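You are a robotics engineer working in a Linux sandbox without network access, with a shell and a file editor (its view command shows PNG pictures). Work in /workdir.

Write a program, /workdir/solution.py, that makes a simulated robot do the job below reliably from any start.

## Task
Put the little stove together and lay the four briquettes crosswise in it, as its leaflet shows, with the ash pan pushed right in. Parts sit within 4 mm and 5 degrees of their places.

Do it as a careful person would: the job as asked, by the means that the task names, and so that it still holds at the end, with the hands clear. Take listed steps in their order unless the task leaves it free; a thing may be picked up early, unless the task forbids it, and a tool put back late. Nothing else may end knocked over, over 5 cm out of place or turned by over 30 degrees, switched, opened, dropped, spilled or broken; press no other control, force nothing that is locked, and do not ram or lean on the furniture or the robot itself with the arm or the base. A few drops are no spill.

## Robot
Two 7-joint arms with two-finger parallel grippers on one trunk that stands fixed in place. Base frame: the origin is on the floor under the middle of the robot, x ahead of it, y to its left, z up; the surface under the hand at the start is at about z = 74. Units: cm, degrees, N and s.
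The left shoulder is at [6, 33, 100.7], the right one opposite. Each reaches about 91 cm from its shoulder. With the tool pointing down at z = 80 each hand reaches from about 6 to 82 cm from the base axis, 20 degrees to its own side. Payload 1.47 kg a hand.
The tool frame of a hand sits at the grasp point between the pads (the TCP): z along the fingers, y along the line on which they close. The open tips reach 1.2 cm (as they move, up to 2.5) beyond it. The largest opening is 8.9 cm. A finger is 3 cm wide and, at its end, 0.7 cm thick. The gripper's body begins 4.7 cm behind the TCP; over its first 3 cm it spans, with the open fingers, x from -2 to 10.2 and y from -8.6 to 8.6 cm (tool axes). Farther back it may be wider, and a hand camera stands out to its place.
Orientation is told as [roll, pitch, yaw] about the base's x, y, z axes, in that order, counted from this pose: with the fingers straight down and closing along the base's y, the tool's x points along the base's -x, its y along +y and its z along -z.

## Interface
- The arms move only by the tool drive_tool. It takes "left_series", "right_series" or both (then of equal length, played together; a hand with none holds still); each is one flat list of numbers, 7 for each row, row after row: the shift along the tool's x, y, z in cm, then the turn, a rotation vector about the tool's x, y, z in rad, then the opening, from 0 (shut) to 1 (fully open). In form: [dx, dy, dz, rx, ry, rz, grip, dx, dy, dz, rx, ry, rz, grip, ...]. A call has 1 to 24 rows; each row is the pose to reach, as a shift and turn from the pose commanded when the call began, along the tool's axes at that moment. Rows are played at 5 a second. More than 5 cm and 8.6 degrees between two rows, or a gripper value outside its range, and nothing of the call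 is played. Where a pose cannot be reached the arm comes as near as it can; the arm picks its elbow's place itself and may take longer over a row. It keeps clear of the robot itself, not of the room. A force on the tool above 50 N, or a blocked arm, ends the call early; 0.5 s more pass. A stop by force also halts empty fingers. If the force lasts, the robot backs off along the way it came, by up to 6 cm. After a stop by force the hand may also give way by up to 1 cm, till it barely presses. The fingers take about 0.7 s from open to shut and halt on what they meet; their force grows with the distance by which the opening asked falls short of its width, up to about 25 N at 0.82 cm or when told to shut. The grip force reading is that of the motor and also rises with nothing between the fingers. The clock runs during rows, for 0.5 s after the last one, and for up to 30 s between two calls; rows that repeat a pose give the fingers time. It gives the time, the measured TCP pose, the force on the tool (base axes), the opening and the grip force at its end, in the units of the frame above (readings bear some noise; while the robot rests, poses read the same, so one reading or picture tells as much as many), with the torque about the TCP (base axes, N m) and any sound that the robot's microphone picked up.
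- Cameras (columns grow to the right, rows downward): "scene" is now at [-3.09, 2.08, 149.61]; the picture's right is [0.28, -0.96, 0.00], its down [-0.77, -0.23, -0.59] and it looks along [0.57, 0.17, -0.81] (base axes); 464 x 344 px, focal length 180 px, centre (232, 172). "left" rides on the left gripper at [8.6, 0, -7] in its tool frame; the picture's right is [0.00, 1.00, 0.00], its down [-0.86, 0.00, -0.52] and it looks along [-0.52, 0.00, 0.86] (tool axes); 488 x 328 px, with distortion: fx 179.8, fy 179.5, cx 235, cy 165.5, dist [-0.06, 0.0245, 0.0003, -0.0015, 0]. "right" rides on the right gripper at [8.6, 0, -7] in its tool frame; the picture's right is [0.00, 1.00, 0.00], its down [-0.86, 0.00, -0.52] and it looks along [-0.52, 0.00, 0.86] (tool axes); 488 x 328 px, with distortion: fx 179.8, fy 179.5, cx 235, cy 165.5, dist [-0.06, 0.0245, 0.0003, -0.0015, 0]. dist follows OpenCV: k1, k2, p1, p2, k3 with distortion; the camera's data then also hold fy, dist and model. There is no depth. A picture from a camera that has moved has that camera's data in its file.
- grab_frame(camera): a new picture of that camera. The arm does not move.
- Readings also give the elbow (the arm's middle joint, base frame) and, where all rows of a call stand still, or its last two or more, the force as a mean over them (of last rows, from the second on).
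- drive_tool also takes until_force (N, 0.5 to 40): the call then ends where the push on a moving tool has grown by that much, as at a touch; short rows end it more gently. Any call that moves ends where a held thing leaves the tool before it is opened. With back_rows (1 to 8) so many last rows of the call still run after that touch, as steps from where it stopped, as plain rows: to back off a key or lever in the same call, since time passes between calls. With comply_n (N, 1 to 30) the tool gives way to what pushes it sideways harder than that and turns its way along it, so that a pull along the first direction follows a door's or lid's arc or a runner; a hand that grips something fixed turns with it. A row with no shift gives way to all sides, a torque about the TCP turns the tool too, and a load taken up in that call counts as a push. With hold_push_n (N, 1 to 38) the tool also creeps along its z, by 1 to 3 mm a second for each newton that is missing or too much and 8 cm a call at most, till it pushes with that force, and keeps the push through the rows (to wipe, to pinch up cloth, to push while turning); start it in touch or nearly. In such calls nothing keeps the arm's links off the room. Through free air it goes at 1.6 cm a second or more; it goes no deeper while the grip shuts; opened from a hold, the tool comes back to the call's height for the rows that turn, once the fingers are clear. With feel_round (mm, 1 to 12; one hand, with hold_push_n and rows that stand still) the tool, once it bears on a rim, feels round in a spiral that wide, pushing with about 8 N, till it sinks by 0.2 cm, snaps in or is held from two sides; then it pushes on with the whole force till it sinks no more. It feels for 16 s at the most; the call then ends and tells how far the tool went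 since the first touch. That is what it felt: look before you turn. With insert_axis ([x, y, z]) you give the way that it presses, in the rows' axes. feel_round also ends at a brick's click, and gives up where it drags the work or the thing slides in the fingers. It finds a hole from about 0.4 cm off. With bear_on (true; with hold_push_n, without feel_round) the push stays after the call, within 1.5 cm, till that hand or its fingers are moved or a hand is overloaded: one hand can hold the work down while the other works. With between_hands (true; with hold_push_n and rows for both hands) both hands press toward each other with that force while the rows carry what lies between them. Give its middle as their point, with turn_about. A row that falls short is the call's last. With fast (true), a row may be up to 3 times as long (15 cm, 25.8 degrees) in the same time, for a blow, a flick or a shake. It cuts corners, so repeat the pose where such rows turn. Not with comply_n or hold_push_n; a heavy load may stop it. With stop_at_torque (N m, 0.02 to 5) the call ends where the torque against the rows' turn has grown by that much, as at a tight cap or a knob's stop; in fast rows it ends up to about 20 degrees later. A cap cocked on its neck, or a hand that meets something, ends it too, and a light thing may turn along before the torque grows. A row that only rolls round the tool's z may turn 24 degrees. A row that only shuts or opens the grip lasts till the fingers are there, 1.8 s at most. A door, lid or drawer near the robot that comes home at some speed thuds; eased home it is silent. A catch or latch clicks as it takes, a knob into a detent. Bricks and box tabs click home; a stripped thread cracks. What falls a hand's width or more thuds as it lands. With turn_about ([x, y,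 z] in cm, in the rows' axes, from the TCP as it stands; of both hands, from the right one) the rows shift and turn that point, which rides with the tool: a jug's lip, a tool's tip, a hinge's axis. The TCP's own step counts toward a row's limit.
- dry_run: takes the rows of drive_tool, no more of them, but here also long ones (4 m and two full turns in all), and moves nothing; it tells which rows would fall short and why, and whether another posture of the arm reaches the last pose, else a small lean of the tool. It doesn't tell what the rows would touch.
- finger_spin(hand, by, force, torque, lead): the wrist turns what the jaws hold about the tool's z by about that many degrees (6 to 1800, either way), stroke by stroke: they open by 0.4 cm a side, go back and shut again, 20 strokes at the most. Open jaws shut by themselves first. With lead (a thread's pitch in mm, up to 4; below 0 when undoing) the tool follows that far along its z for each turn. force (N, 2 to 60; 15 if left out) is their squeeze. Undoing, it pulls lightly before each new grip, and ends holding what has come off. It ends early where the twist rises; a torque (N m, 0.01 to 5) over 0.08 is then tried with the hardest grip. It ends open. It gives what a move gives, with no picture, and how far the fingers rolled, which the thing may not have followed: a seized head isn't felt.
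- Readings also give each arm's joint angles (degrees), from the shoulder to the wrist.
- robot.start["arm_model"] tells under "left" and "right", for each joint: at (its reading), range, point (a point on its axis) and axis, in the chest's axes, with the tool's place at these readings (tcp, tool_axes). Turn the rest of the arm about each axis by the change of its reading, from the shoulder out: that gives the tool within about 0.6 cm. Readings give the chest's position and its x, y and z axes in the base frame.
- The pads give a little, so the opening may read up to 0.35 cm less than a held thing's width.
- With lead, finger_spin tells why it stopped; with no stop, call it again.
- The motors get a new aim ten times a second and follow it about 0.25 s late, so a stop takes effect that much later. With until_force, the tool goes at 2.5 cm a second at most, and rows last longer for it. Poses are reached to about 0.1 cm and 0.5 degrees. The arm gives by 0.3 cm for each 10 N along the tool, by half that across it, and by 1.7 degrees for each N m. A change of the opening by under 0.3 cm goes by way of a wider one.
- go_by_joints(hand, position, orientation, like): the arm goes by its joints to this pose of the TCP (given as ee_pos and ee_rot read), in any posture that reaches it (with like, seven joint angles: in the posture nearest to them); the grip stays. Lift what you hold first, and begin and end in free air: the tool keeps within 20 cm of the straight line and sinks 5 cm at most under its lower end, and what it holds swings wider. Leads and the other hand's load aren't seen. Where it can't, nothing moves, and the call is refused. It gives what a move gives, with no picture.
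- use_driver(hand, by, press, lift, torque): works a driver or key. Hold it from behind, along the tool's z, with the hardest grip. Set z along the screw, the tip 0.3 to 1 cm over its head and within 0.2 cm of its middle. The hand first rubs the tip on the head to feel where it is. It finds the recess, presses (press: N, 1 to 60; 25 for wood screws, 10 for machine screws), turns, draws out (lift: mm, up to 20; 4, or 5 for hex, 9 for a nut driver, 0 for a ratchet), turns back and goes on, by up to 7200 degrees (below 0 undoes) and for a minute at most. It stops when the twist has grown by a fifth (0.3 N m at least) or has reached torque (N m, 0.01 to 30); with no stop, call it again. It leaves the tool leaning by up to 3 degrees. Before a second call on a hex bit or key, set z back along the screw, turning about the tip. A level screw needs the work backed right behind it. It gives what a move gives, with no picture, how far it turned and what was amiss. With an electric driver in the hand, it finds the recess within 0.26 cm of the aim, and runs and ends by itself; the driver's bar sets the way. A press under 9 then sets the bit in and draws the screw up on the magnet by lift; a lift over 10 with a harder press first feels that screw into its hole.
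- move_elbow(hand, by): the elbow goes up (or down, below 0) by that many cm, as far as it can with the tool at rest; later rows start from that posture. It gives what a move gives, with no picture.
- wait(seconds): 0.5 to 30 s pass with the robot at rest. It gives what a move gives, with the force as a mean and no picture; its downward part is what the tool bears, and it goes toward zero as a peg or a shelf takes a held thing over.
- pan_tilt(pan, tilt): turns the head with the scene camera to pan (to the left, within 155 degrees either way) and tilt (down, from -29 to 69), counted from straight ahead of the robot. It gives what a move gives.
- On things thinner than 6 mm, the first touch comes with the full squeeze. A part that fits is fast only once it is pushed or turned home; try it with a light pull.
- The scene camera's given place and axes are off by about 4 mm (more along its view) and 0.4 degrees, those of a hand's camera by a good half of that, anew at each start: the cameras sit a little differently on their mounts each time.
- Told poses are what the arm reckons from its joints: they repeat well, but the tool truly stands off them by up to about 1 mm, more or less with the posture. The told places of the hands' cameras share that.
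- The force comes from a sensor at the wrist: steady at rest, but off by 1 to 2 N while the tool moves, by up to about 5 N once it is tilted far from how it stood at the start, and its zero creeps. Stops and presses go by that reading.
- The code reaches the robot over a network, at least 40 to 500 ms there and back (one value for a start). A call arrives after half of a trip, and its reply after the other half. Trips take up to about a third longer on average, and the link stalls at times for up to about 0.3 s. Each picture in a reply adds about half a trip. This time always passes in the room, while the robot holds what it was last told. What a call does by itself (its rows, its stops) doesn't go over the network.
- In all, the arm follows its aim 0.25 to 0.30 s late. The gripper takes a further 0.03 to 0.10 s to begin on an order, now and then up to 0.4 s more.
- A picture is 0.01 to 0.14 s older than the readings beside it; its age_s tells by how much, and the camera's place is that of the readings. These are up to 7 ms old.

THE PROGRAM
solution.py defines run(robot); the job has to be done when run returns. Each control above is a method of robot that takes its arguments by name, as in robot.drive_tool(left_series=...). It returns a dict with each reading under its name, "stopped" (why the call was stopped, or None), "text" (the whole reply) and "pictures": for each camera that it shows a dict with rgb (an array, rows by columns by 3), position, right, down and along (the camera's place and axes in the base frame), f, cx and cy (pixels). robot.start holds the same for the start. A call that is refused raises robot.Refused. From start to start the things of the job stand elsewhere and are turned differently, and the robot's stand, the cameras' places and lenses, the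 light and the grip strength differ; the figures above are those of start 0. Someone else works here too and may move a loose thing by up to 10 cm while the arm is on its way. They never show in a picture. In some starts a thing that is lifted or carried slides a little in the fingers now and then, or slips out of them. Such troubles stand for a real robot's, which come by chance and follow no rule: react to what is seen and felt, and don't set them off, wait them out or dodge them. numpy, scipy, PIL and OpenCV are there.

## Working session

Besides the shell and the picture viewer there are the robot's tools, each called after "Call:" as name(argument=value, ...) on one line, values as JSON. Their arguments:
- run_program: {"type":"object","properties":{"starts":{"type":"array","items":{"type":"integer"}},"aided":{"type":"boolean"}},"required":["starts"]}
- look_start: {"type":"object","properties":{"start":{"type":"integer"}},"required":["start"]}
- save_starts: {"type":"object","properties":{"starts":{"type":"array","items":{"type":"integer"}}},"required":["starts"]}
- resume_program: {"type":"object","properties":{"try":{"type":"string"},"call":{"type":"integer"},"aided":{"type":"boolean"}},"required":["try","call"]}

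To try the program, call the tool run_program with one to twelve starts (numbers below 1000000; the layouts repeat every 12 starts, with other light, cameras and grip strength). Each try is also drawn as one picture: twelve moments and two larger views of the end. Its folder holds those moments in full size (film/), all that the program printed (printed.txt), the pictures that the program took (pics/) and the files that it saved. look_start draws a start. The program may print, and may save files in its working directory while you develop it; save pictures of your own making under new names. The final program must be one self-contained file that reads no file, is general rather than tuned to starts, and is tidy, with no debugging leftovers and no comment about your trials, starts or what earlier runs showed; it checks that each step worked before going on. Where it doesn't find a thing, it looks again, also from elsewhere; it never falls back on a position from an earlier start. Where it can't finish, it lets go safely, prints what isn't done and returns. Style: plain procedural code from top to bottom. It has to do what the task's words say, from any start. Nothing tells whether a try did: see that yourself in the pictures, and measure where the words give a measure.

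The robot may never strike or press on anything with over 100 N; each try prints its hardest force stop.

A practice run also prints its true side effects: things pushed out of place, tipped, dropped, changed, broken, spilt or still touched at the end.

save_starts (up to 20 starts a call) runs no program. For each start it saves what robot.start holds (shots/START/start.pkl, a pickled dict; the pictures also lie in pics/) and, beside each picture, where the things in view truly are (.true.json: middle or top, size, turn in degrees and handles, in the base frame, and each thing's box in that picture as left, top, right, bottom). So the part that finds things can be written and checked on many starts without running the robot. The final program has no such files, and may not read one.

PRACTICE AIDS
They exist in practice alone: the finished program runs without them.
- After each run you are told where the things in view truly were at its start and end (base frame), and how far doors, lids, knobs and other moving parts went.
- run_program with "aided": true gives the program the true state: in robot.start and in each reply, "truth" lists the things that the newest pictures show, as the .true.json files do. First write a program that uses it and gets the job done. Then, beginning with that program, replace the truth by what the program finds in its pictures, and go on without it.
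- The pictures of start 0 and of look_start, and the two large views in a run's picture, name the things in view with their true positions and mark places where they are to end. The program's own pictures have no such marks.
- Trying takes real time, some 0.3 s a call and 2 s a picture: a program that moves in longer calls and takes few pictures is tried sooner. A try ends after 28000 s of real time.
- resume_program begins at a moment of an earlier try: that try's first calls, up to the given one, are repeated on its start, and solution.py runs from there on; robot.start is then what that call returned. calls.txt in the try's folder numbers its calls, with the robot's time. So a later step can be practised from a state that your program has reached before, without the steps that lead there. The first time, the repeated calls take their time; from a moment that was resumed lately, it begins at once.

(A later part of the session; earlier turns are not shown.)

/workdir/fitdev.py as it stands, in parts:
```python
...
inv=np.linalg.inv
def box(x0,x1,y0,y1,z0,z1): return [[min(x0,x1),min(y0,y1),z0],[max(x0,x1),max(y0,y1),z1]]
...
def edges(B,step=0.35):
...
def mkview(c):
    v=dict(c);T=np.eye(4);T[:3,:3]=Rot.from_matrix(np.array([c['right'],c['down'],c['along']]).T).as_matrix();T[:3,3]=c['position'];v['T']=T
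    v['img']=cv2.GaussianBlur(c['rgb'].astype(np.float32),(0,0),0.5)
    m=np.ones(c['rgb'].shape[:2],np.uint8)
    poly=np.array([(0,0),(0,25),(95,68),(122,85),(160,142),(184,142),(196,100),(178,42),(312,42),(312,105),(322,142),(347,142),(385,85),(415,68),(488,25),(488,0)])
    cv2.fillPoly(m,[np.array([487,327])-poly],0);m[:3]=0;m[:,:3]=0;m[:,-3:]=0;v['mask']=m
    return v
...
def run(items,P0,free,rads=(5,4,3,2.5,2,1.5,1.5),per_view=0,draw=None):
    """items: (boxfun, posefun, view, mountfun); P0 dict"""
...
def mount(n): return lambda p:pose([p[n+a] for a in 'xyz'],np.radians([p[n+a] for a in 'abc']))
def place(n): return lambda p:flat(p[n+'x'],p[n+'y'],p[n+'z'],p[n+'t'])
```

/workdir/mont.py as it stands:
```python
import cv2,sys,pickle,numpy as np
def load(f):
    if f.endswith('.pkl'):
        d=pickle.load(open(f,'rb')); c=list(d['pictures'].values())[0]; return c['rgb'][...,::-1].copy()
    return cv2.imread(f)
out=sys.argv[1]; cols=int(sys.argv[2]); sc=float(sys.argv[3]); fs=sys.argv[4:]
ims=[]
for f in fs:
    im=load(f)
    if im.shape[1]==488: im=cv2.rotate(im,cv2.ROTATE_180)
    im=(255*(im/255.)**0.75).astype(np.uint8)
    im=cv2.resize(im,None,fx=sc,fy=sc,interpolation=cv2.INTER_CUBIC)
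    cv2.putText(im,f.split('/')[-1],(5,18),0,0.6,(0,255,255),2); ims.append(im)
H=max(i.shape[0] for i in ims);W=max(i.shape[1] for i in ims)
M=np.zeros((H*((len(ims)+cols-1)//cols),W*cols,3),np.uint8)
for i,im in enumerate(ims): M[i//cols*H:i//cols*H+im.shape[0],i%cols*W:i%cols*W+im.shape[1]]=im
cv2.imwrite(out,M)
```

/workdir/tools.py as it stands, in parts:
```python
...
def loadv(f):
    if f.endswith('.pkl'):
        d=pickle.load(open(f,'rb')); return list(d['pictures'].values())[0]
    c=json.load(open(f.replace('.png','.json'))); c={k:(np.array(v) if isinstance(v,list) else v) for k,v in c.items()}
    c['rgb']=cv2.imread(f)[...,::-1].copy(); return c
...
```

View /workdir/pics/a.png

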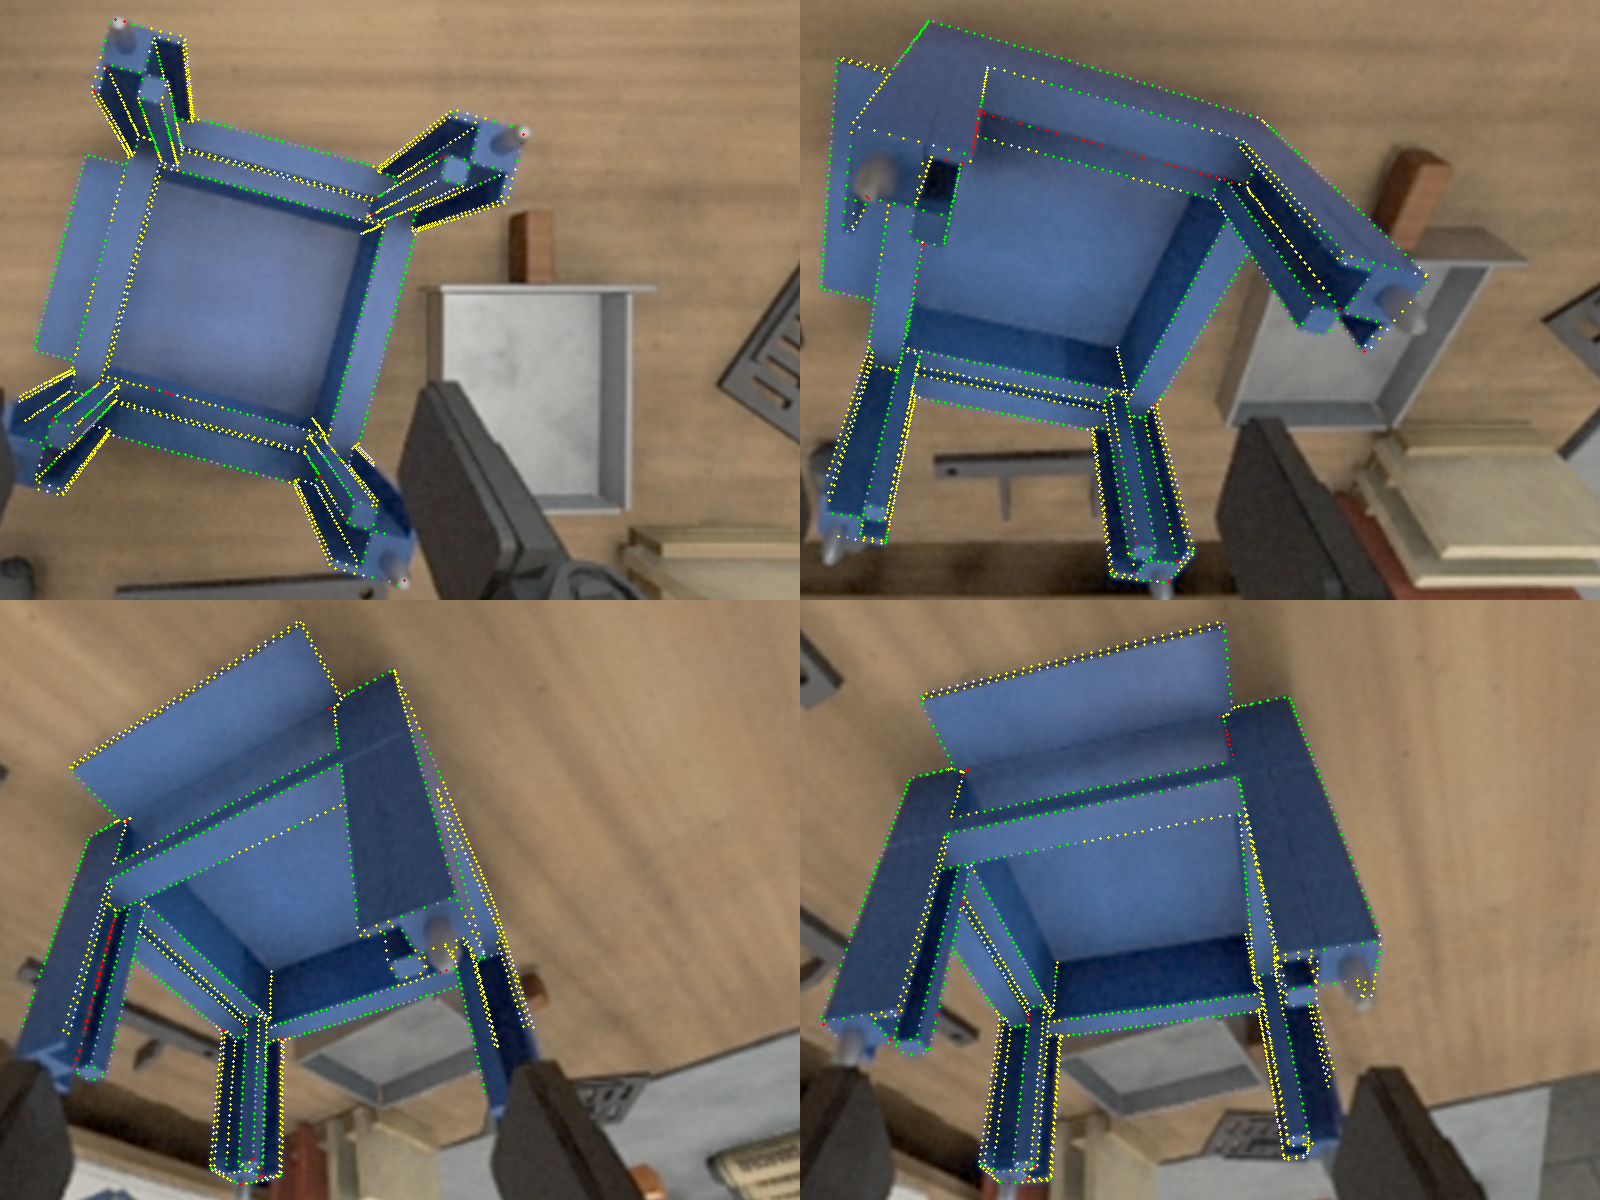

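```bash
cd /workdir; cat >> fitdev.py <<'E'
def frameB(p):
    X,Y,cx,cy,H,h,f=p['X'],p['Y'],p['cx'],p['cy'],p['H'],p['h'],p['fl'];B=[box(-X,X,-Y,Y,0,f),box(-p['aw'],p['aw'],-p['ay'],-Y,0,f),
      box(-p['wx'],p['wx'],p['by'],Y,f,h),box(-p['wx'],p['wx'],-Y,-p['by'],p['lz'],h)]
    for s in (-1,1):
        B+=[box(s*X,s*p['wx'],-Y,Y,f,h),box(s*p['wx'],s*p['lx'],-Y,p['by'],f,p['le'])]
        for t in (-1,1):
            B+=[box(s*X,s*cx,t*Y,t*cy,h,H),box(s*X,s*(X-p['ft']),t*cy,t*(cy-p['fw']),h,H),box(s*cx,s*(cx-p['fw']),t*Y,t*(Y-p['ft']),h,H),
                box(s*cx,s*(cx-p['ip']),t*cy,t*(cy-p['ip']),p['le'],H)]
    return B
def grateB(p):
    X,Y,t=p['gX'],p['gY'],p['gt'];a,b=p['ga'],p['gb']
    B=[box(-X,X,-a,a,0,t),box(-p['grx'],p['grx'],-p['gry'],p['gry'],t,p['grz'])]
    xs=[-X]+[ (i-3.5)*p['gp']+s*p['gw'] for i in range(8) for s in (-1,1)]+[X]
    for s in (-1,1):
        B+=[box(-X,X,s*b,s*Y,0,t),box(-p['glx'],p['glx'],s*p['gl0'],s*p['gl1'],t,p['glz'])]
        B+=[box(xs[2*i],xs[2*i+1],s*a,s*b,0,t) for i in range(9)]
    return B
def restB(p):
    B=[box(-p['rL'],p['rL'],-p['rw'],p['rw'],0,p['rt'])]
    for s in (-1,1): B+=[box(s*p['rf']-p['rk'],s*p['rf']+p['rk'],p['ry0'],p['ry1'],p['rz0'],p['rz1'])]
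    return B
def panB(p):
    w,t=p['pw'],p['pt']
    return [box(-w,w,0,p['pL'],0,t),box(-w,-w+t,0,p['pL'],t,p['ph']),box(w-t,w,0,p['pL'],t,p['ph']),box(-w+t,w-t,p['pL']-t,p['pL'],t,p['ph']),
      box(-p['pW'],p['pW'],-p['pf'],0,p['pz'],p['pH']),box(-p['hw'],p['hw'],-p['hL'],-p['pf'],p['h0'],p['h1'])]
def rackB(p):
    B=[box(-p['kx'],p['kx'],-p['ky'],p['ky'],0,p['k0'])]
    ys=[-p['ky']]+[(i-1.5)*3.4+s*p['ks'] for i in range(4) for s in (-1,1)]+[p['ky']]
    B+=[box(-p['kx'],p['kx'],ys[2*i],ys[2*i+1],p['k0'],p['k1']) for i in range(5)]
    for i in range(4):
        L=p['tn'] if i<2 else p['tw'];y=(i-1.5)*3.4
        B+=[box(-L,L,y-p['tt'],y+p['tt'],p['k0'],p['k0']+p['tH'])]
    return B
E
cat > t5.py <<'E'
from fitdev import *
import functools
V=functools.cache(lambda i:mkview(loadv('runs/004_start8/v%02d.pkl'%i)))
Q=pickle.load(open('q1.pkl','rb'))
P=dict(X=8.6,Y=7.8,cx=6.9,cy=6.1,wx=6.9,by=6.1,H=13.5,h=4.9,fl=0.4,aw=6.2,ay=11.3,lz=3.9,lx=5.8,le=4.3,ft=0.3,fw=1.1,ip=0.9)
free={k:0.5 for k in P}
for k in Q:
    if k[0] in 'FRL' and len(k)==2: P[k]=Q[k];free[k]=0.3
M=lambda i:mount('R' if i<23 else 'L')
items=[(frameB,place('F'),V(i),M(i)) for i in (7,8,9,10,12,13,14,15,18,26,27,29,30,31,35)]
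Q=run(items,P,free,rads=(2,1.5,1.5))
print({k:round(float(v),3) for k,v in Q.items()})
def part(P,pl,bf,vs,n,draw=None):
    free={k:0.3 for k in P};A=dict(Q);A.update(P);A.update({n+'x':pl[0],n+'y':pl[1],n+'z':74,n+'t':pl[2]});free.update({n+'x':1,n+'y':1,n+'t':2})
    B=run([(bf,place(n),V(i),M(i)) for i in vs],A,free,rads=(3,2.5,2,1.5,1.5),draw=draw)
    print({k:round(float(B[k]),3) for k in free}); return cv2.resize(cv2.imread('pics/a.png'),None,fx=0.55,fy=0.55,interpolation=cv2.INTER_AREA)
a=part(dict(gX=6.85,gY=5.05,gt=0.6,ga=0.8,gb=3.8,grx=3,gry=0.4,grz=1.7,gp=1.55,gw=0.38,glx=4.5,gl0=4.3,gl1=4.8,glz=1.0),(53.8,28,145),grateB,(23,24,25,26,27,31,34,35,8),'G',[1,2])
b=part(dict(rL=8.3,rw=0.9,rt=0.8,rf=3.4,rk=0.3,ry0=1.3,ry1=5,rz0=0,rz1=2),(57.55,-33,-90),restB,(18,19,20,21,22,14,12,10),'S',[2,3])
c=part(dict(pw=5.5,pt=0.15,pL=13,ph=2.5,pW=6.2,pf=0.2,pz=0,pH=3.6,hw=0.8,hL=4.7,h0=1,h1=3),(50.55,7,-90),panB,(7,10,12,23,27,28,29,30,31,33,34),'P',[5,6])
d=part(dict(kx=5,ky=6.5,k0=0.8,k1=2.5,ks=0.7,tn=6,tw=6.8,tt=0.6,tH=8.5),(72,19.5,-90),rackB,(25,31,32,33,34,35),'K',[3,4])
cv2.imwrite('pics/b.png',np.vstack([np.hstack([a,b]),np.hstack([c,d])]))
E
time python3 t5.py
```

```text
median |res| [0.12, 0.16, 0.14, 0.11, 0.15, 0.2, 0.13, 0.13, 0.11, 0.08, 0.09, 0.16, 0.12, 0.1, 0.1]
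{'X': 8.58, 'Y': 7.78, 'cx': 6.901, 'cy': 6.093, 'wx': 7.025, 'by': 6.096, 'H': 13.551, 'h': 4.919, 'fl': 0.504, 'aw': 6.158, 'ay': 11.308, 'lz': 3.902, 'lx': 5.817, 'le': 4.312, 'ft': 0.262, 'fw': 1.071, 'ip': 0.875, 'Fx': 51.232, 'Fy': -10.122, 'Fz': 74.009, 'Ft': -14.843, 'Rx': 0.138, 'Ry': 0.14, 'Rz': -0.126, 'Ra': -0.083, 'Rb': -0.331, 'Rc': -0.256, 'Lx': 0.039, 'Ly': -0.064, 'Lz': -0.002, 'La': 0.097, 'Lb': 0.015, 'Lc': -0.47}
median |res| [0.25, 0.4, 0.27, 0.3, 0.61, 0.39, 0.23, 0.16, 0.3]
{'gX': 6.847, 'gY': 5.045, 'gt': 0.609, 'ga': 0.78, 'gb': 3.854, 'grx': 2.962, 'gry': 0.351, 'grz': 1.669, 'gp': 1.553, 'gw': 0.386, 'glx': 4.469, 'gl0': 4.332, 'gl1': 4.764, 'glz': 0.998, 'Gx': 53.736, 'Gy': 28.116, 'Gt': 145.473}
median |res| [0.3, 0.2, 0.14, 0.11, 0.11, 0.1, 0.09, 0.05]
{'rL': 8.309, 'rw': 0.909, 'rt': 0.957, 'rf': 3.403, 'rk': 0.296, 'ry0': 1.266, 'ry1': 4.954, 'rz0': 0.08, 'rz1': 1.961, 'Sx': 57.57, 'Sy': -32.903, 'St': -89.904}
median |res| [0.07, 0.11, 0.15, 0.34, 0.22, 0.19, 0.19, 0.18, 0.16, 0.26, 0.19]
{'pw': 5.599, 'pt': 0.25, 'pL': 12.922, 'ph': 2.542, 'pW': 6.209, 'pf': 0.27, 'pz': -0.033, 'pH': 3.634, 'hw': 0.753, 'hL': 4.714, 'h0': 0.671, 'h1': 2.638, 'Px': 50.657, 'Py': 7.075, 'Pt': -89.821}
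median |res| [0.19, 0.28, 0.36, 0.13, 0.25, 0.14]
{'kx': 4.991, 'ky': 6.576, 'k0': 0.905, 'k1': 2.526, 'ks': 0.702, 'tn': 5.941, 'tw': 6.773, 'tt': 0.538, 'tH': 8.285, 'Kx': 71.951, 'Ky': 19.654, 'Kt': -89.778}
real	0m11.086s
user	0m21.326s
sys	0m0.188s
```

View /workdir/pics/b.png

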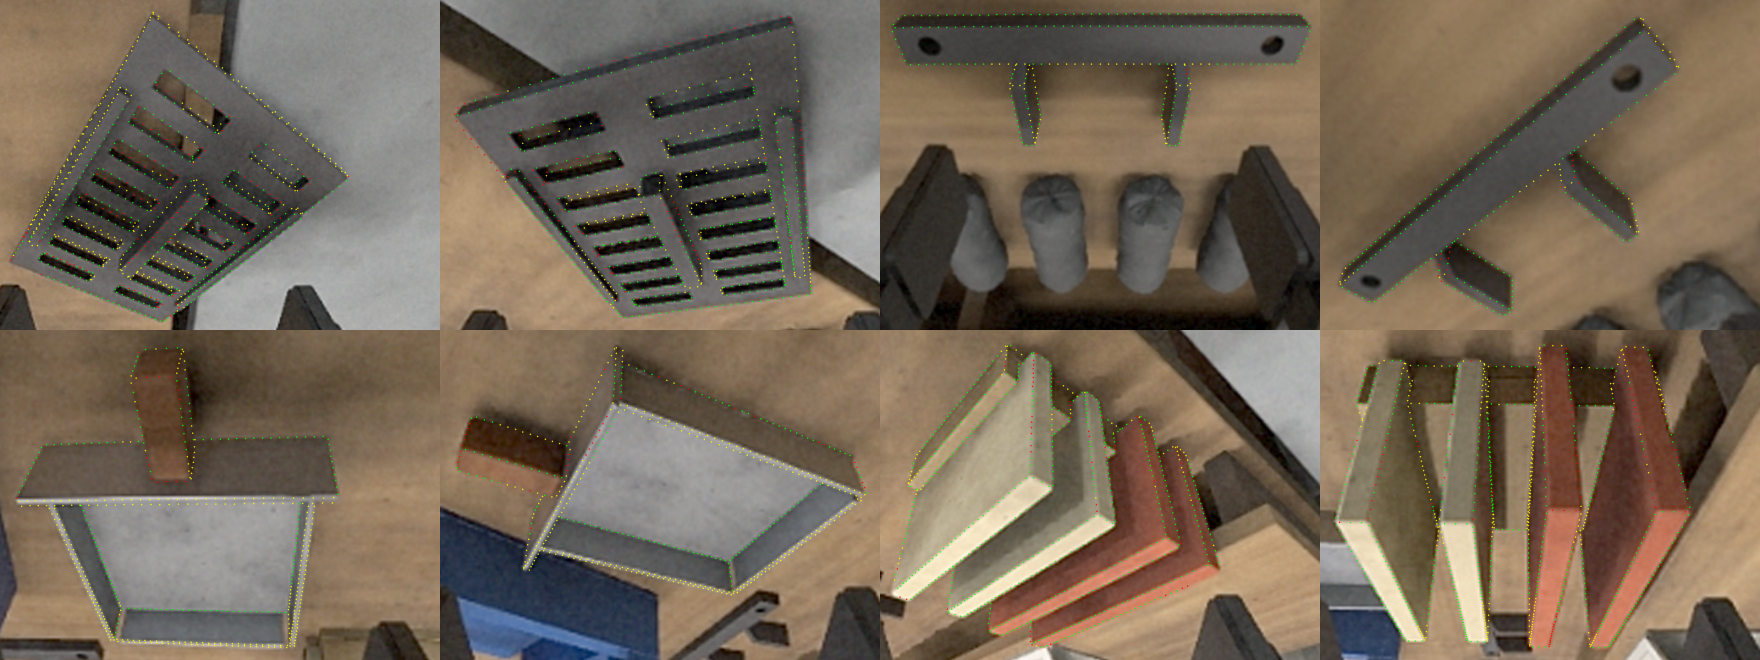

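```bash
cd /workdir
cat > src/a_head.py <<'E'
"""Puts the test stove together as its leaflet shows.

Every part is found in the hand cameras' pictures by its colour and outline, and measured by
fitting a model of its edges. The fits are tight, so each part is measured again in the hand,
together with the frame, just before it goes in. Units: cm, degrees and N.
"""
import itertools

import cv2
import numpy as np
from numpy.linalg import inv, norm
from scipy.spatial.transform import Rotation

HANDS = ("left", "right")
UP = np.array([0.0, 0.0, 1.0])

state = {}   # robot, its last reading, grip orders, camera mounts, table height and colour
parts = {}   # name -> kind, pose, and whether it is built in


class Trouble(Exception):
    """A step did not work."""


# ---------------------------------------------------------------- poses

def pose(shift=(0, 0, 0), turn=(0, 0, 0)):
    """A 4 x 4 pose from a shift and a rotation vector in degrees."""
    T = np.eye(4)
    T[:3, :3] = Rotation.from_rotvec(np.array(turn, float), degrees=True).as_matrix()
    T[:3, 3] = shift
    return T


def flat(x, y, z, yaw):
    return pose((x, y, z), (0, 0, yaw))


def placed(T, points):
    return np.asarray(points, float) @ T[:3, :3].T + T[:3, 3]


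def turn_of(T):
    return Rotation.from_matrix(T[:3, :3]).as_rotvec(degrees=True)


def yaw_of(T):
    return np.degrees(np.arctan2(T[1, 0], T[0, 0]))


def wrap(angle):
    return (angle + 180) % 360 - 180


def unit(v):
    return v / np.maximum(norm(v, axis=-1, keepdims=True), 1e-9)


def gap(A, B):
    """Distance and angle between two poses."""
    return norm(A[:3, 3] - B[:3, 3]), norm(turn_of(inv(A) @ B))


DOWN = pose(turn=(0, 180, 0))   # the tool with its fingers straight down

E
cat > src/d_motion.py <<'E'

# ---------------------------------------------------------------- arms

SHOULDER = {"left": np.array([6.0, 33.0, 100.7]), "right": np.array([6.0, -33.0, 100.7])}
SIDE = {"left": 1, "right": -1}
FULL_OPENING = 8.89


def call(control, **arguments):
    reply = getattr(state["robot"], control)(**arguments)
    state["reading"] = reply
    return reply


def tool_pose(hand):
    reading = state["reading"]
    T = pose(reading[hand + "_ee_pos"])
    T[:3, :3] = Rotation.from_euler("xyz", reading[hand + "_ee_rot"], degrees=True).as_matrix()
    return T @ DOWN


def opening(hand):
    return state["reading"][hand + "_opening"]


def tool_at(position, yaw, pitch=0.0):
    return pose(position, (0, 0, yaw)) @ pose(turn=(0, pitch, 0)) @ DOWN


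def lean_and_yaw(T):
    """Splits a tool's orientation into a yaw followed by a lean about a level axis."""
    axis = np.cross(-UP, T[:3, 2])
    lean = unit(axis) * np.degrees(np.arctan2(norm(axis), -T[2, 2]))
    return lean, yaw_of(pose(turn=-lean) @ T @ DOWN)


def wrist_of(hand, T):
    """From the shoulder to the wrist, and the wrist's last joint with the elbow up."""
    out = T[:3, 3] - 24.7 * T[:3, 2] - SHOULDER[hand]
    along = unit(out - T[:3, 2] * (out @ T[:3, 2]))
    x, y = along @ T[:3, 0], along @ T[:3, 1]
    return out - 7.6 * along, np.degrees(np.arctan2(-y, x))


def reach_left(hand, T):
    """How many cm the arm could stretch beyond this pose."""
    return 64.9 - norm(wrist_of(hand, T)[0])


def rows_between(hand, A, B, roll, step):
    """Poses from A to B; the tool turns the way round that the wrist's last joint allows."""
    (lean_a, yaw_a), (lean_b, yaw_b) = lean_and_yaw(A), lean_and_yaw(B)
    bearings = [np.degrees(np.arctan2(*(T[:3, 3] - SHOULDER[hand])[1::-1])) for T in (A, B)]
    short = wrap(yaw_b - yaw_a)
    end_roll = roll + short - (bearings[1] - bearings[0])
    yaw = short - 360 * np.sign(end_roll) * (abs(end_roll) > 180 and abs(short) > 15)
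    count = int(np.ceil(max(norm(B[:3, 3] - A[:3, 3]) / step,
                            (abs(yaw) + norm(lean_b - lean_a)) / min(8.0, 2.5 * step + 1), 1)))
    rows = [pose(A[:3, 3] + s * (B[:3, 3] - A[:3, 3]), lean_a + s * (lean_b - lean_a))
            @ flat(0, 0, 0, yaw_a + s * yaw) @ DOWN for s in np.arange(1, count + 1) / count]
    return rows, end_roll + yaw - short


def move(hand, *poses, step=4.5, width=None, **options):
    """Drives the tool through the poses. Returns why it was stopped, or None."""
    if width is not None:
        state["grip"][hand] = float(np.clip(width / FULL_OPENING, 0, 1))
    rows, at = [], tool_pose(hand)
    roll = SIDE[hand] * state["reading"][hand + "_joint angles"][6]
    for T in poses:
        more, roll = rows_between(hand, at, T, roll, step)
        rows, at = rows + more, T
    for chunk in np.array_split(np.array(rows), int(np.ceil(len(rows) / 20))):
        start = inv(tool_pose(hand))
        series = [[*(start @ T)[:3, 3], *np.radians(turn_of(start @ T)), state["grip"][hand]] for T in chunk]
        stopped = call("drive_tool", **{hand + "_series": np.ravel(series).tolist()}, **options)["stopped"]
        if stopped:
            return stopped
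    return None


def set_grip(hand, width):
    state["grip"][hand] = float(np.clip(width / FULL_OPENING, 0, 1))
    call("drive_tool", **{hand + "_series": [0, 0, 0, 0, 0, 0, state["grip"][hand]] * 3})

E
cat > exp4.py <<'E'
def show(tag,h,T=None):
    r=state['reading'];P=tool_pose(h)
    print(tag,r['stopped'],r[h+'_ee_pos'],r[h+'_ee_rot'],'F',r[h+'_wrist_force'],r[h+'_torque'],'op',r[h+'_opening'],r[h+'_gripper_force'],r[h+'_joint angles'],'est',np.round([reach_left(h,P),wrist_of(h,P)[1]],1), '' if T is None else ('err',np.round(P[:3,3]-T[:3,3],2),np.round(turn_of(P@inv(T)),2)))
def truth(h,name):
    r=state['robot'].grab_frame(camera=h)
    print([t for t in r['truth'] if t['name']==name])
def run(robot):
    state.update(robot=robot,reading=robot.start,grip={'left':1,'right':1})
    h='left'
    F=flat(67.95,2.83,74,-89)
    G=F@flat(-7.3,-5.8,11.3,-90)@DOWN
    U=pose((0,0,9))@G
    move(h,U,width=5);show('over',h,U)
    for i in range(3): move(h,U);show('fix',h,U)
    for d in (0.03,0.06,0.1):
        T=pose((d,0,0))@U;move(h,T);show('small',h,T)
    move(h,G,until_force=6);show('down',h,G)
    call('wait',seconds=1);show('w',h)
    set_grip(h,0);show('grip',h);truth(h,'stove frame')
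    move(h,pose((0,0,3))@G,step=0.7);show('lift',h)
    call('wait',seconds=1);show('w',h);truth(h,'stove frame');robot.grab_frame(camera='scene')
    T=pose((-8,2,3))@G@pose(turn=(0,0,35))
    move(h,T,step=2);show('carry',h,T);truth(h,'stove frame')
    r=move(h,pose((0,0,-3.2))@T,step=0.4);show('set',h);print(state['reading']['text'])
    set_grip(h,5);move(h,pose((0,0,9))@T);truth(h,'stove frame')
    print(robot.dry_run(left_series=[0,0,-3,0,0,0,1, 30,0,-3,0,0,0,1, 0,0,-3,0,0,3,1]))
    r=robot.go_by_joints(hand='left',position=[35,45,105],orientation=[0,0,-90],like=[-20,0,0,100,0,80,70]);state['reading']=r;show('joints',h)
E
cat src/a_head.py src/d_motion.py exp4.py > solution.py
```

```text
(no output)
```

Call:
run_program(starts=[3], aided=true)

```text
start 3: the program ran to its end; ended at 32 s after 24 calls; force stops 0; side effects: none; picture: runs/006_start3/film.png
truly, at the start (base frame, cm): stove frame middle [66.2, 2.8, 81.5], turned -89.0 degrees; ash pan middle [39.3, 14.8, 75.8], turned -48.0 degrees; grate middle [50.9, 39.8, 74.8], turned 165.0 degrees; test briquette middle [72.0, -9.3, 75.7], turned 0.0 degrees; test briquette middle [72.9, -14.9, 75.7], turned 175.0 degrees; test briquette middle [75.6, -20.7, 75.7], turned 2.0 degrees; test briquette middle [71.4, -27.6, 75.7], turned -170.0 degrees; narrow clay tile middle [64.7, 25.3, 79.0], turned -67.0 degrees; narrow clay tile middle [67.8, 26.7, 79.0], turned -67.0 degrees; wide clay tile middle [70.9, 28.0, 79.0], turned -67.0 degrees; wide clay tile middle [74.1, 29.4, 79.0], turned -67.0 degrees; pot rest middle [42.6, -8.4, 75.0], turned 93.0 degrees; pot rest middle [58.2, -16.8, 75.0], turned -161.0 degrees; wrapped briquette middle [42.0, 68.7, 75.9], turned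 4.0 degrees; address label middle [59.5, 80.5, 81.5], turned -90.0 degrees; wrapped briquette middle [42.0, 76.1, 75.9], turned 2.0 degrees
truly, at the end (base frame, cm): stove frame middle [57.9, 5.8, 81.5], turned -76.0 degrees; ash pan middle [39.3, 14.8, 75.8], turned -48.0 degrees; grate middle [50.9, 39.8, 74.8], turned 165.0 degrees; test briquette middle [72.0, -9.3, 75.7], turned 0.0 degrees; test briquette middle [72.9, -14.9, 75.7], turned 175.0 degrees; test briquette middle [75.6, -20.7, 75.7], turned 2.0 degrees; test briquette middle [71.4, -27.6, 75.7], turned -170.0 degrees; narrow clay tile middle [64.7, 25.3, 79.0], turned -67.0 degrees; narrow clay tile middle [67.8, 26.7, 79.0], turned -67.0 degrees; wide clay tile middle [70.9, 28.0, 79.0], turned -67.0 degrees; wide clay tile middle [74.1, 29.4, 79.0], turned -67.0 degrees; pot rest middle [42.6, -8.4, 75.0], turned 93.0 degrees; pot rest middle [58.2, -16.8, 75.0], turned -161.0 degrees; ejector disc middle [50.5, -36.5, 74.8], turned -90.0 degrees; press pipe middle [58.5, -35.5, 77.7], turned -90.0 degrees; wrapped briquette middle [42.0, 68.7, 75.9], turned 4.0 degrees
uld fall short': 'row 2, 3 (row 2: the arm is stretched; short by 13.6 cm and 0.0 degrees; another posture of the arm reaches the last pose)', 'truth': [{'name': 'stove frame', 'centre': [57.9, 5.8, 81.5], 'size': [17.2, 19.1, 15.1], 'yaw': -76.0, 'tilt': 0, 'foot_top_z': [74.0, 89.1]}, {'name': 'ash pan', 'centre': [39.3, 14.8, 75.8], 'size': [12.4, 17.7, 3.6], 'yaw': -48.0, 'tilt': 0, 'foot_top_z': [74.0, 77.6]}, {'name': 'grate', 'centre': [50.9, 39.8, 74.8], 'size': [13.7, 10.1, 1.7], 'yaw': 165.0, 'tilt': 0, 'foot_top_z': [74.0, 75.7]}, {'name': 'test briquette', 'centre': [72.0, -9.3, 75.7], 'size': [10.0, 3.5, 3.5],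 'yaw': 0.0, 'tilt': 0, 'foot_top_z': [74.0, 77.5]}, {'name': 'test briquette', 'centre': [72.9, -14.9, 75.7], 'size': [10.0, 3.5, 3.5], 'yaw': 175.0, 'tilt': 0, 'foot_top_z': [74.0, 77.5]}, {'name': 'test briquette', 'centre': [75.6, -20.7, 75.7], 'size': [10.0, 3.5, 3.5], 'yaw': 2.0, 'tilt': 0, 'foot_top_z': [74.0, 77.5]}, {'name': 'test briquette', 'centre': [71.4, -27.6, 75.7], 'size': [10.0, 3.5, 3.5], 'yaw': -170.0, 'tilt': 0, 'foot_top_z': [74.0, 77.5]}, {'name': 'narrow clay tile', 'centre': [64.7, 25.3, 79.0], 'size': [12.0, 1.2, 8.5], 'yaw': -67.0, 'tilt': 0, 'foot_top_z': [74.8, 83.3]}, {'name': 'narrow clay tile', 'centre': [67.8, 26.7, 79.0], 'size': [12.0, 1.2, 8.5], 'yaw': -67.0, 'tilt': 0, 'foot_top_z': [74.8, 83.3]}, {'name': 'wide clay tile', 'centre': [70.9, 28.0, 79.0], 'size': [13.6, 1.2, 8.5], 'yaw': -67.0, 'tilt': 0, 'foot_top_z': [74.8, 83.3]}, {'name': 'wide clay tile', 'centre': [74.1, 29.4, 79.0], 'size': [13.6, 1.2, 8.5], 'yaw': -67.0, 'tilt': 0, 'foot_top_z': [74.8, 83.3]}, {'name': 'pot rest', 'centre': [42.6, -8.4, 75.0], 'size': [5.9, 16.6, 2.0], 'yaw': 93.0, 'tilt': 0, 'foot_top_z': [74.0, 76.0]}, {'name': 'pot rest', 'centre': [58.2, -16.8, 75.0], 'size': [5.9, 16.6, 2.0], 'yaw': -161.0, 'tilt': 0, 'foot_top_z': [74.0, 76.0]}, {'name': 'slotted block', 'centre': [69.4, 27.4, 75.3], 'size': [10.0, 13.2, 2.6], 'yaw': -67.0, 'tilt': 0, 'foot_top_z': [74.0, 76.6]}, {'name': 'ejector disc', 'centre': [50.5, -36.5, 74.8], 'size': [3.6, 3.6, 1.6], 'yaw': -90.0, 'tilt': 0, 'foot_top_z': [74.0, 75.6]}, {'name': 'press pipe', 'centre': [58.5, -35.5, 77.7], 'size': [4.1, 4.1, 7.5], 'yaw': -90.0, 'tilt': 0, 'foot_top_z': [74.0, 81.5]}], 'pictures': {}}
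joints None [34.99, 45.0, 104.99] [0.1, -0.1, -90.0] F [0.0, -0.2, -0.1] [0.02, 0.0, -0.01] op 4.95 0.1 [-29.0, -32.6, 4.9, 132.9, 2.8, 79.7, 64.6] est [ 27.4 -67.5]
```

```bash
cd /workdir; cut -c1-260 runs/006_start3/printed.txt | grep -v '^right_\|^chest\|^head\|^left_'; ls runs/006_start3/pics | tr '\n' ' '; cat runs/006_start3/calls.txt | tr '\n' ';'
```

```text
over None [61.96, 9.98, 94.39] [-0.1, 0.0, -179.0] F [0.2, -0.2, 0.1] [0.02, 0.01, 0.0] op 4.99 0.0 [8.3, 28.6, 18.5, 83.6, -9.5, 69.4, 29.0] est [  8.9 -23.4] ('err', array([-0.06, -0.05,  0.09]), array([ 0.1,  0. , -0. ]))
fix None [61.98, 10.08, 94.3] [0.0, 0.0, -178.9] F [-0.1, 0.0, -0.1] [0.0, -0.01, 0.0] op 4.99 0.0 [8.2, 28.6, 18.5, 83.8, -9.4, 69.1, 29.0] est [  8.9 -23.4] ('err', array([-0.04,  0.05,  0.  ]), array([ 0. , -0. ,  0.1]))
fix None [62.1, 9.99, 94.25] [0.0, 0.0, -178.9] F [0.1, 0.0, 0.0] [0.01, 0.02, -0.01] op 4.99 0.0 [8.3, 29.0, 18.5, 83.3, -9.5, 69.3, 29.0] est [  8.8 -23.4] ('err', array([ 0.08, -0.04, -0.05]), array([ 0. , -0. ,  0.1]))
fix None [61.97, 10.06, 94.28] [0.0, 0.0, -178.9] F [-0.1, -0.2, -0.1] [0.03, -0.01, -0.01] op 4.99 0.0 [8.2, 28.6, 18.5, 83.8, -9.4, 69.1, 29.0] est [  8.9 -23.4] ('err', array([-0.05,  0.03, -0.02]), array([ 0. , -0. ,  0.1]))
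small None [62.1, 10.0, 94.39] [0.0, 0.0, -179.4] F [-0.1, 0.1, 0.0] [-0.01, -0.02, 0.0] op 4.99 0.1 [8.2, 28.9, 18.5, 83.2, -9.5, 69.4, 28.5] est [  8.8 -22.9] ('err', array([ 0.05, -0.03,  0.09]), array([ 0. , -0. , -0.4]))
small None [62.08, 10.1, 94.28] [0.0, 0.0, -178.9] F [-0.3, -0.2, 0.2] [0.03, -0.06, 0.0] op 4.99 0.0 [8.2, 28.8, 18.4, 83.6, -9.4, 69.2, 29.0] est [  8.9 -23.3] ('err', array([-0.  ,  0.07, -0.02]), array([ 0. , -0. ,  0.1]))
small None [62.05, 9.96, 94.26] [0.0, 0.0, -178.9] F [-0.1, -0.2, 0.1] [0.02, -0.01, 0.0] op 4.99 0.1 [8.3, 28.9, 18.4, 83.4, -9.5, 69.2, 29.1] est [  8.8 -23.4] ('err', array([-0.07, -0.07, -0.04]), array([ 0. , -0. ,  0.1]))
down None [62.04, 10.03, 85.36] [-0.1, 0.0, -178.9] F [-0.2, -0.1, 0.2] [0.02, -0.03, -0.01] op 4.99 0.0 [8.8, 33.7, 16.9, 90.9, -11.1, 57.1, 30.2] est [ 11.1 -23.4] ('err', array([0.02, 0.  , 0.06]), array([0.1, 0. , 0.1]))
w None [62.04, 10.05, 85.34] [0.0, 0.0, -178.9] F [-0.4, 0.0, -0.1] [0.0, -0.05, -0.01] op 4.99 0.0 [8.7, 33.7, 16.9, 91.0, -11.2, 57.0, 30.2] est [ 11.1 -23.4] 
grip None [62.04, 10.0, 85.34] [0.0, 0.0, -179.0] F [0.0, -1.9, 0.2] [0.12, 0.0, -0.01] op 2.6 20.5 [8.7, 33.7, 17.0, 91.0, -11.1, 57.0, 30.1] est [ 11.1 -23.3] 
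[{'name': 'stove frame', 'centre': [66.2, 2.8, 81.5], 'size': [17.2, 19.1, 15.1], 'yaw': -89.0, 'tilt': 0, 'foot_top_z': [74.0, 89.1]}]
lift None [61.91, 10.27, 87.39] [-0.1, -0.3, -179.2] F [-1.9, 1.5, -16.5] [0.11, 0.0, -0.19] op 2.6 21.0 [8.5, 31.9, 17.2, 90.1, -10.4, 59.8, 29.4] est [ 10.8 -22.9] 
w None [61.88, 10.25, 87.47] [0.0, -0.2, -179.1] F [-2.5, 1.9, -16.6] [-0.04, -0.01, -0.1] op 2.6 21.1 [8.4, 31.7, 17.2, 90.3, -10.3, 59.7, 29.4] est [ 10.9 -23. ] 
[{'name': 'stove frame', 'centre': [66.0, 3.1, 81.7], 'size': [17.2, 19.1, 15.1], 'yaw': -89.0, 'tilt': 0, 'foot_top_z': [74.0, 89.3]}]
carry None [54.52, 11.69, 88.94] [-0.2, 1.3, 146.0] F [5.9, -3.0, -10.8] [-0.01, -0.23, 0.01] op 2.6 21.2 [0.8, 16.5, 24.8, 111.4, -8.6, 52.6, -4.2] est [18.3 10.3] ('err', array([ 0.5 , -0.34,  0.64]), array([-0.56, -1.19,  0.  ]))
[{'name': 'stove frame', 'centre': [59.0, 5.7, 81.5], 'size': [17.2, 19.1, 15.1], 'yaw': -79.0, 'tilt': 0, 'foot_top_z': [74.0, 89.1]}]
set None [54.53, 11.65, 87.16] [0.0, 1.0, 145.5] F [2.5, -2.8, 18.8] [-0.04, 0.22, -0.17] op 2.6 20.9 [1.1, 18.4, 24.4, 112.0, -9.4, 50.6, -4.2] est [18.6 10.8] 
time_s: 26.0
left joints allow a turn about the tool's z of: [200.0, -190.0]
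[{'name': 'stove frame', 'centre': [57.9, 5.8, 81.5], 'size': [17.2, 19.1, 15.1], 'yaw': -76.0, 'tilt': 0, 'foot_top_z': [74.0, 89.1]}]
{'stopped': None, 'text': 'left hand would fall short: row 2, 3 (row 2: the arm is stretched; short by 13.6 cm and 0.0 degrees; another posture of the arm reaches the last pose)', 'left hand would fall short': 'row 2, 3 (row 2: the arm is stretched; short by 1
joints None [34.99, 45.0, 104.99] [0.1, -0.1, -90.0] F [0.0, -0.2, -0.1] [0.02, 0.0, -0.01] op 4.95 0.1 [-29.0, -32.6, 4.9, 132.9, 2.8, 79.7, 64.6] est [ 27.4 -67.5] 
000_left.json 000_left.png 000_right.json 000_right.png 000_scene.json 000_scene.png 014_left.json 014_left.png 018_left.json 018_left.png 019_scene.json 019_scene.png 021_left.json 021_left.png 026_left.json 026_left.png 1 3.0 s drive_tool;2 5.8 s drive_tool;3 6.7 s drive_tool;4 7.5 s drive_tool;5 8.3 s drive_tool;6 9.1 s drive_tool;7 9.9 s drive_tool;8 10.8 s drive_tool;9 15.0 s drive_tool;10 16.5 s wait;11 17.9 s drive_tool;12 18.0 s grab_frame;13 19.7 s drive_tool;14 21.2 s wait;15 21.3 s grab_frame;16 21.4 s grab_frame;17 23.3 s drive_tool;18 23.4 s grab_frame;19 26.0 s drive_tool;20 28.5 s drive_tool;21 29.7 s drive_tool;22 29.8 s grab_frame;23 29.9 s dry_run;24 32.2 s go_by_joints;
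```

```bash
cd /workdir; R=runs/006_start3/pics; python3 mont.py pics/a.png 2 1.5 $R/014_left.png $R/018_left.png $R/021_left.png $R/026_left.png
```

```text
(no output)
```

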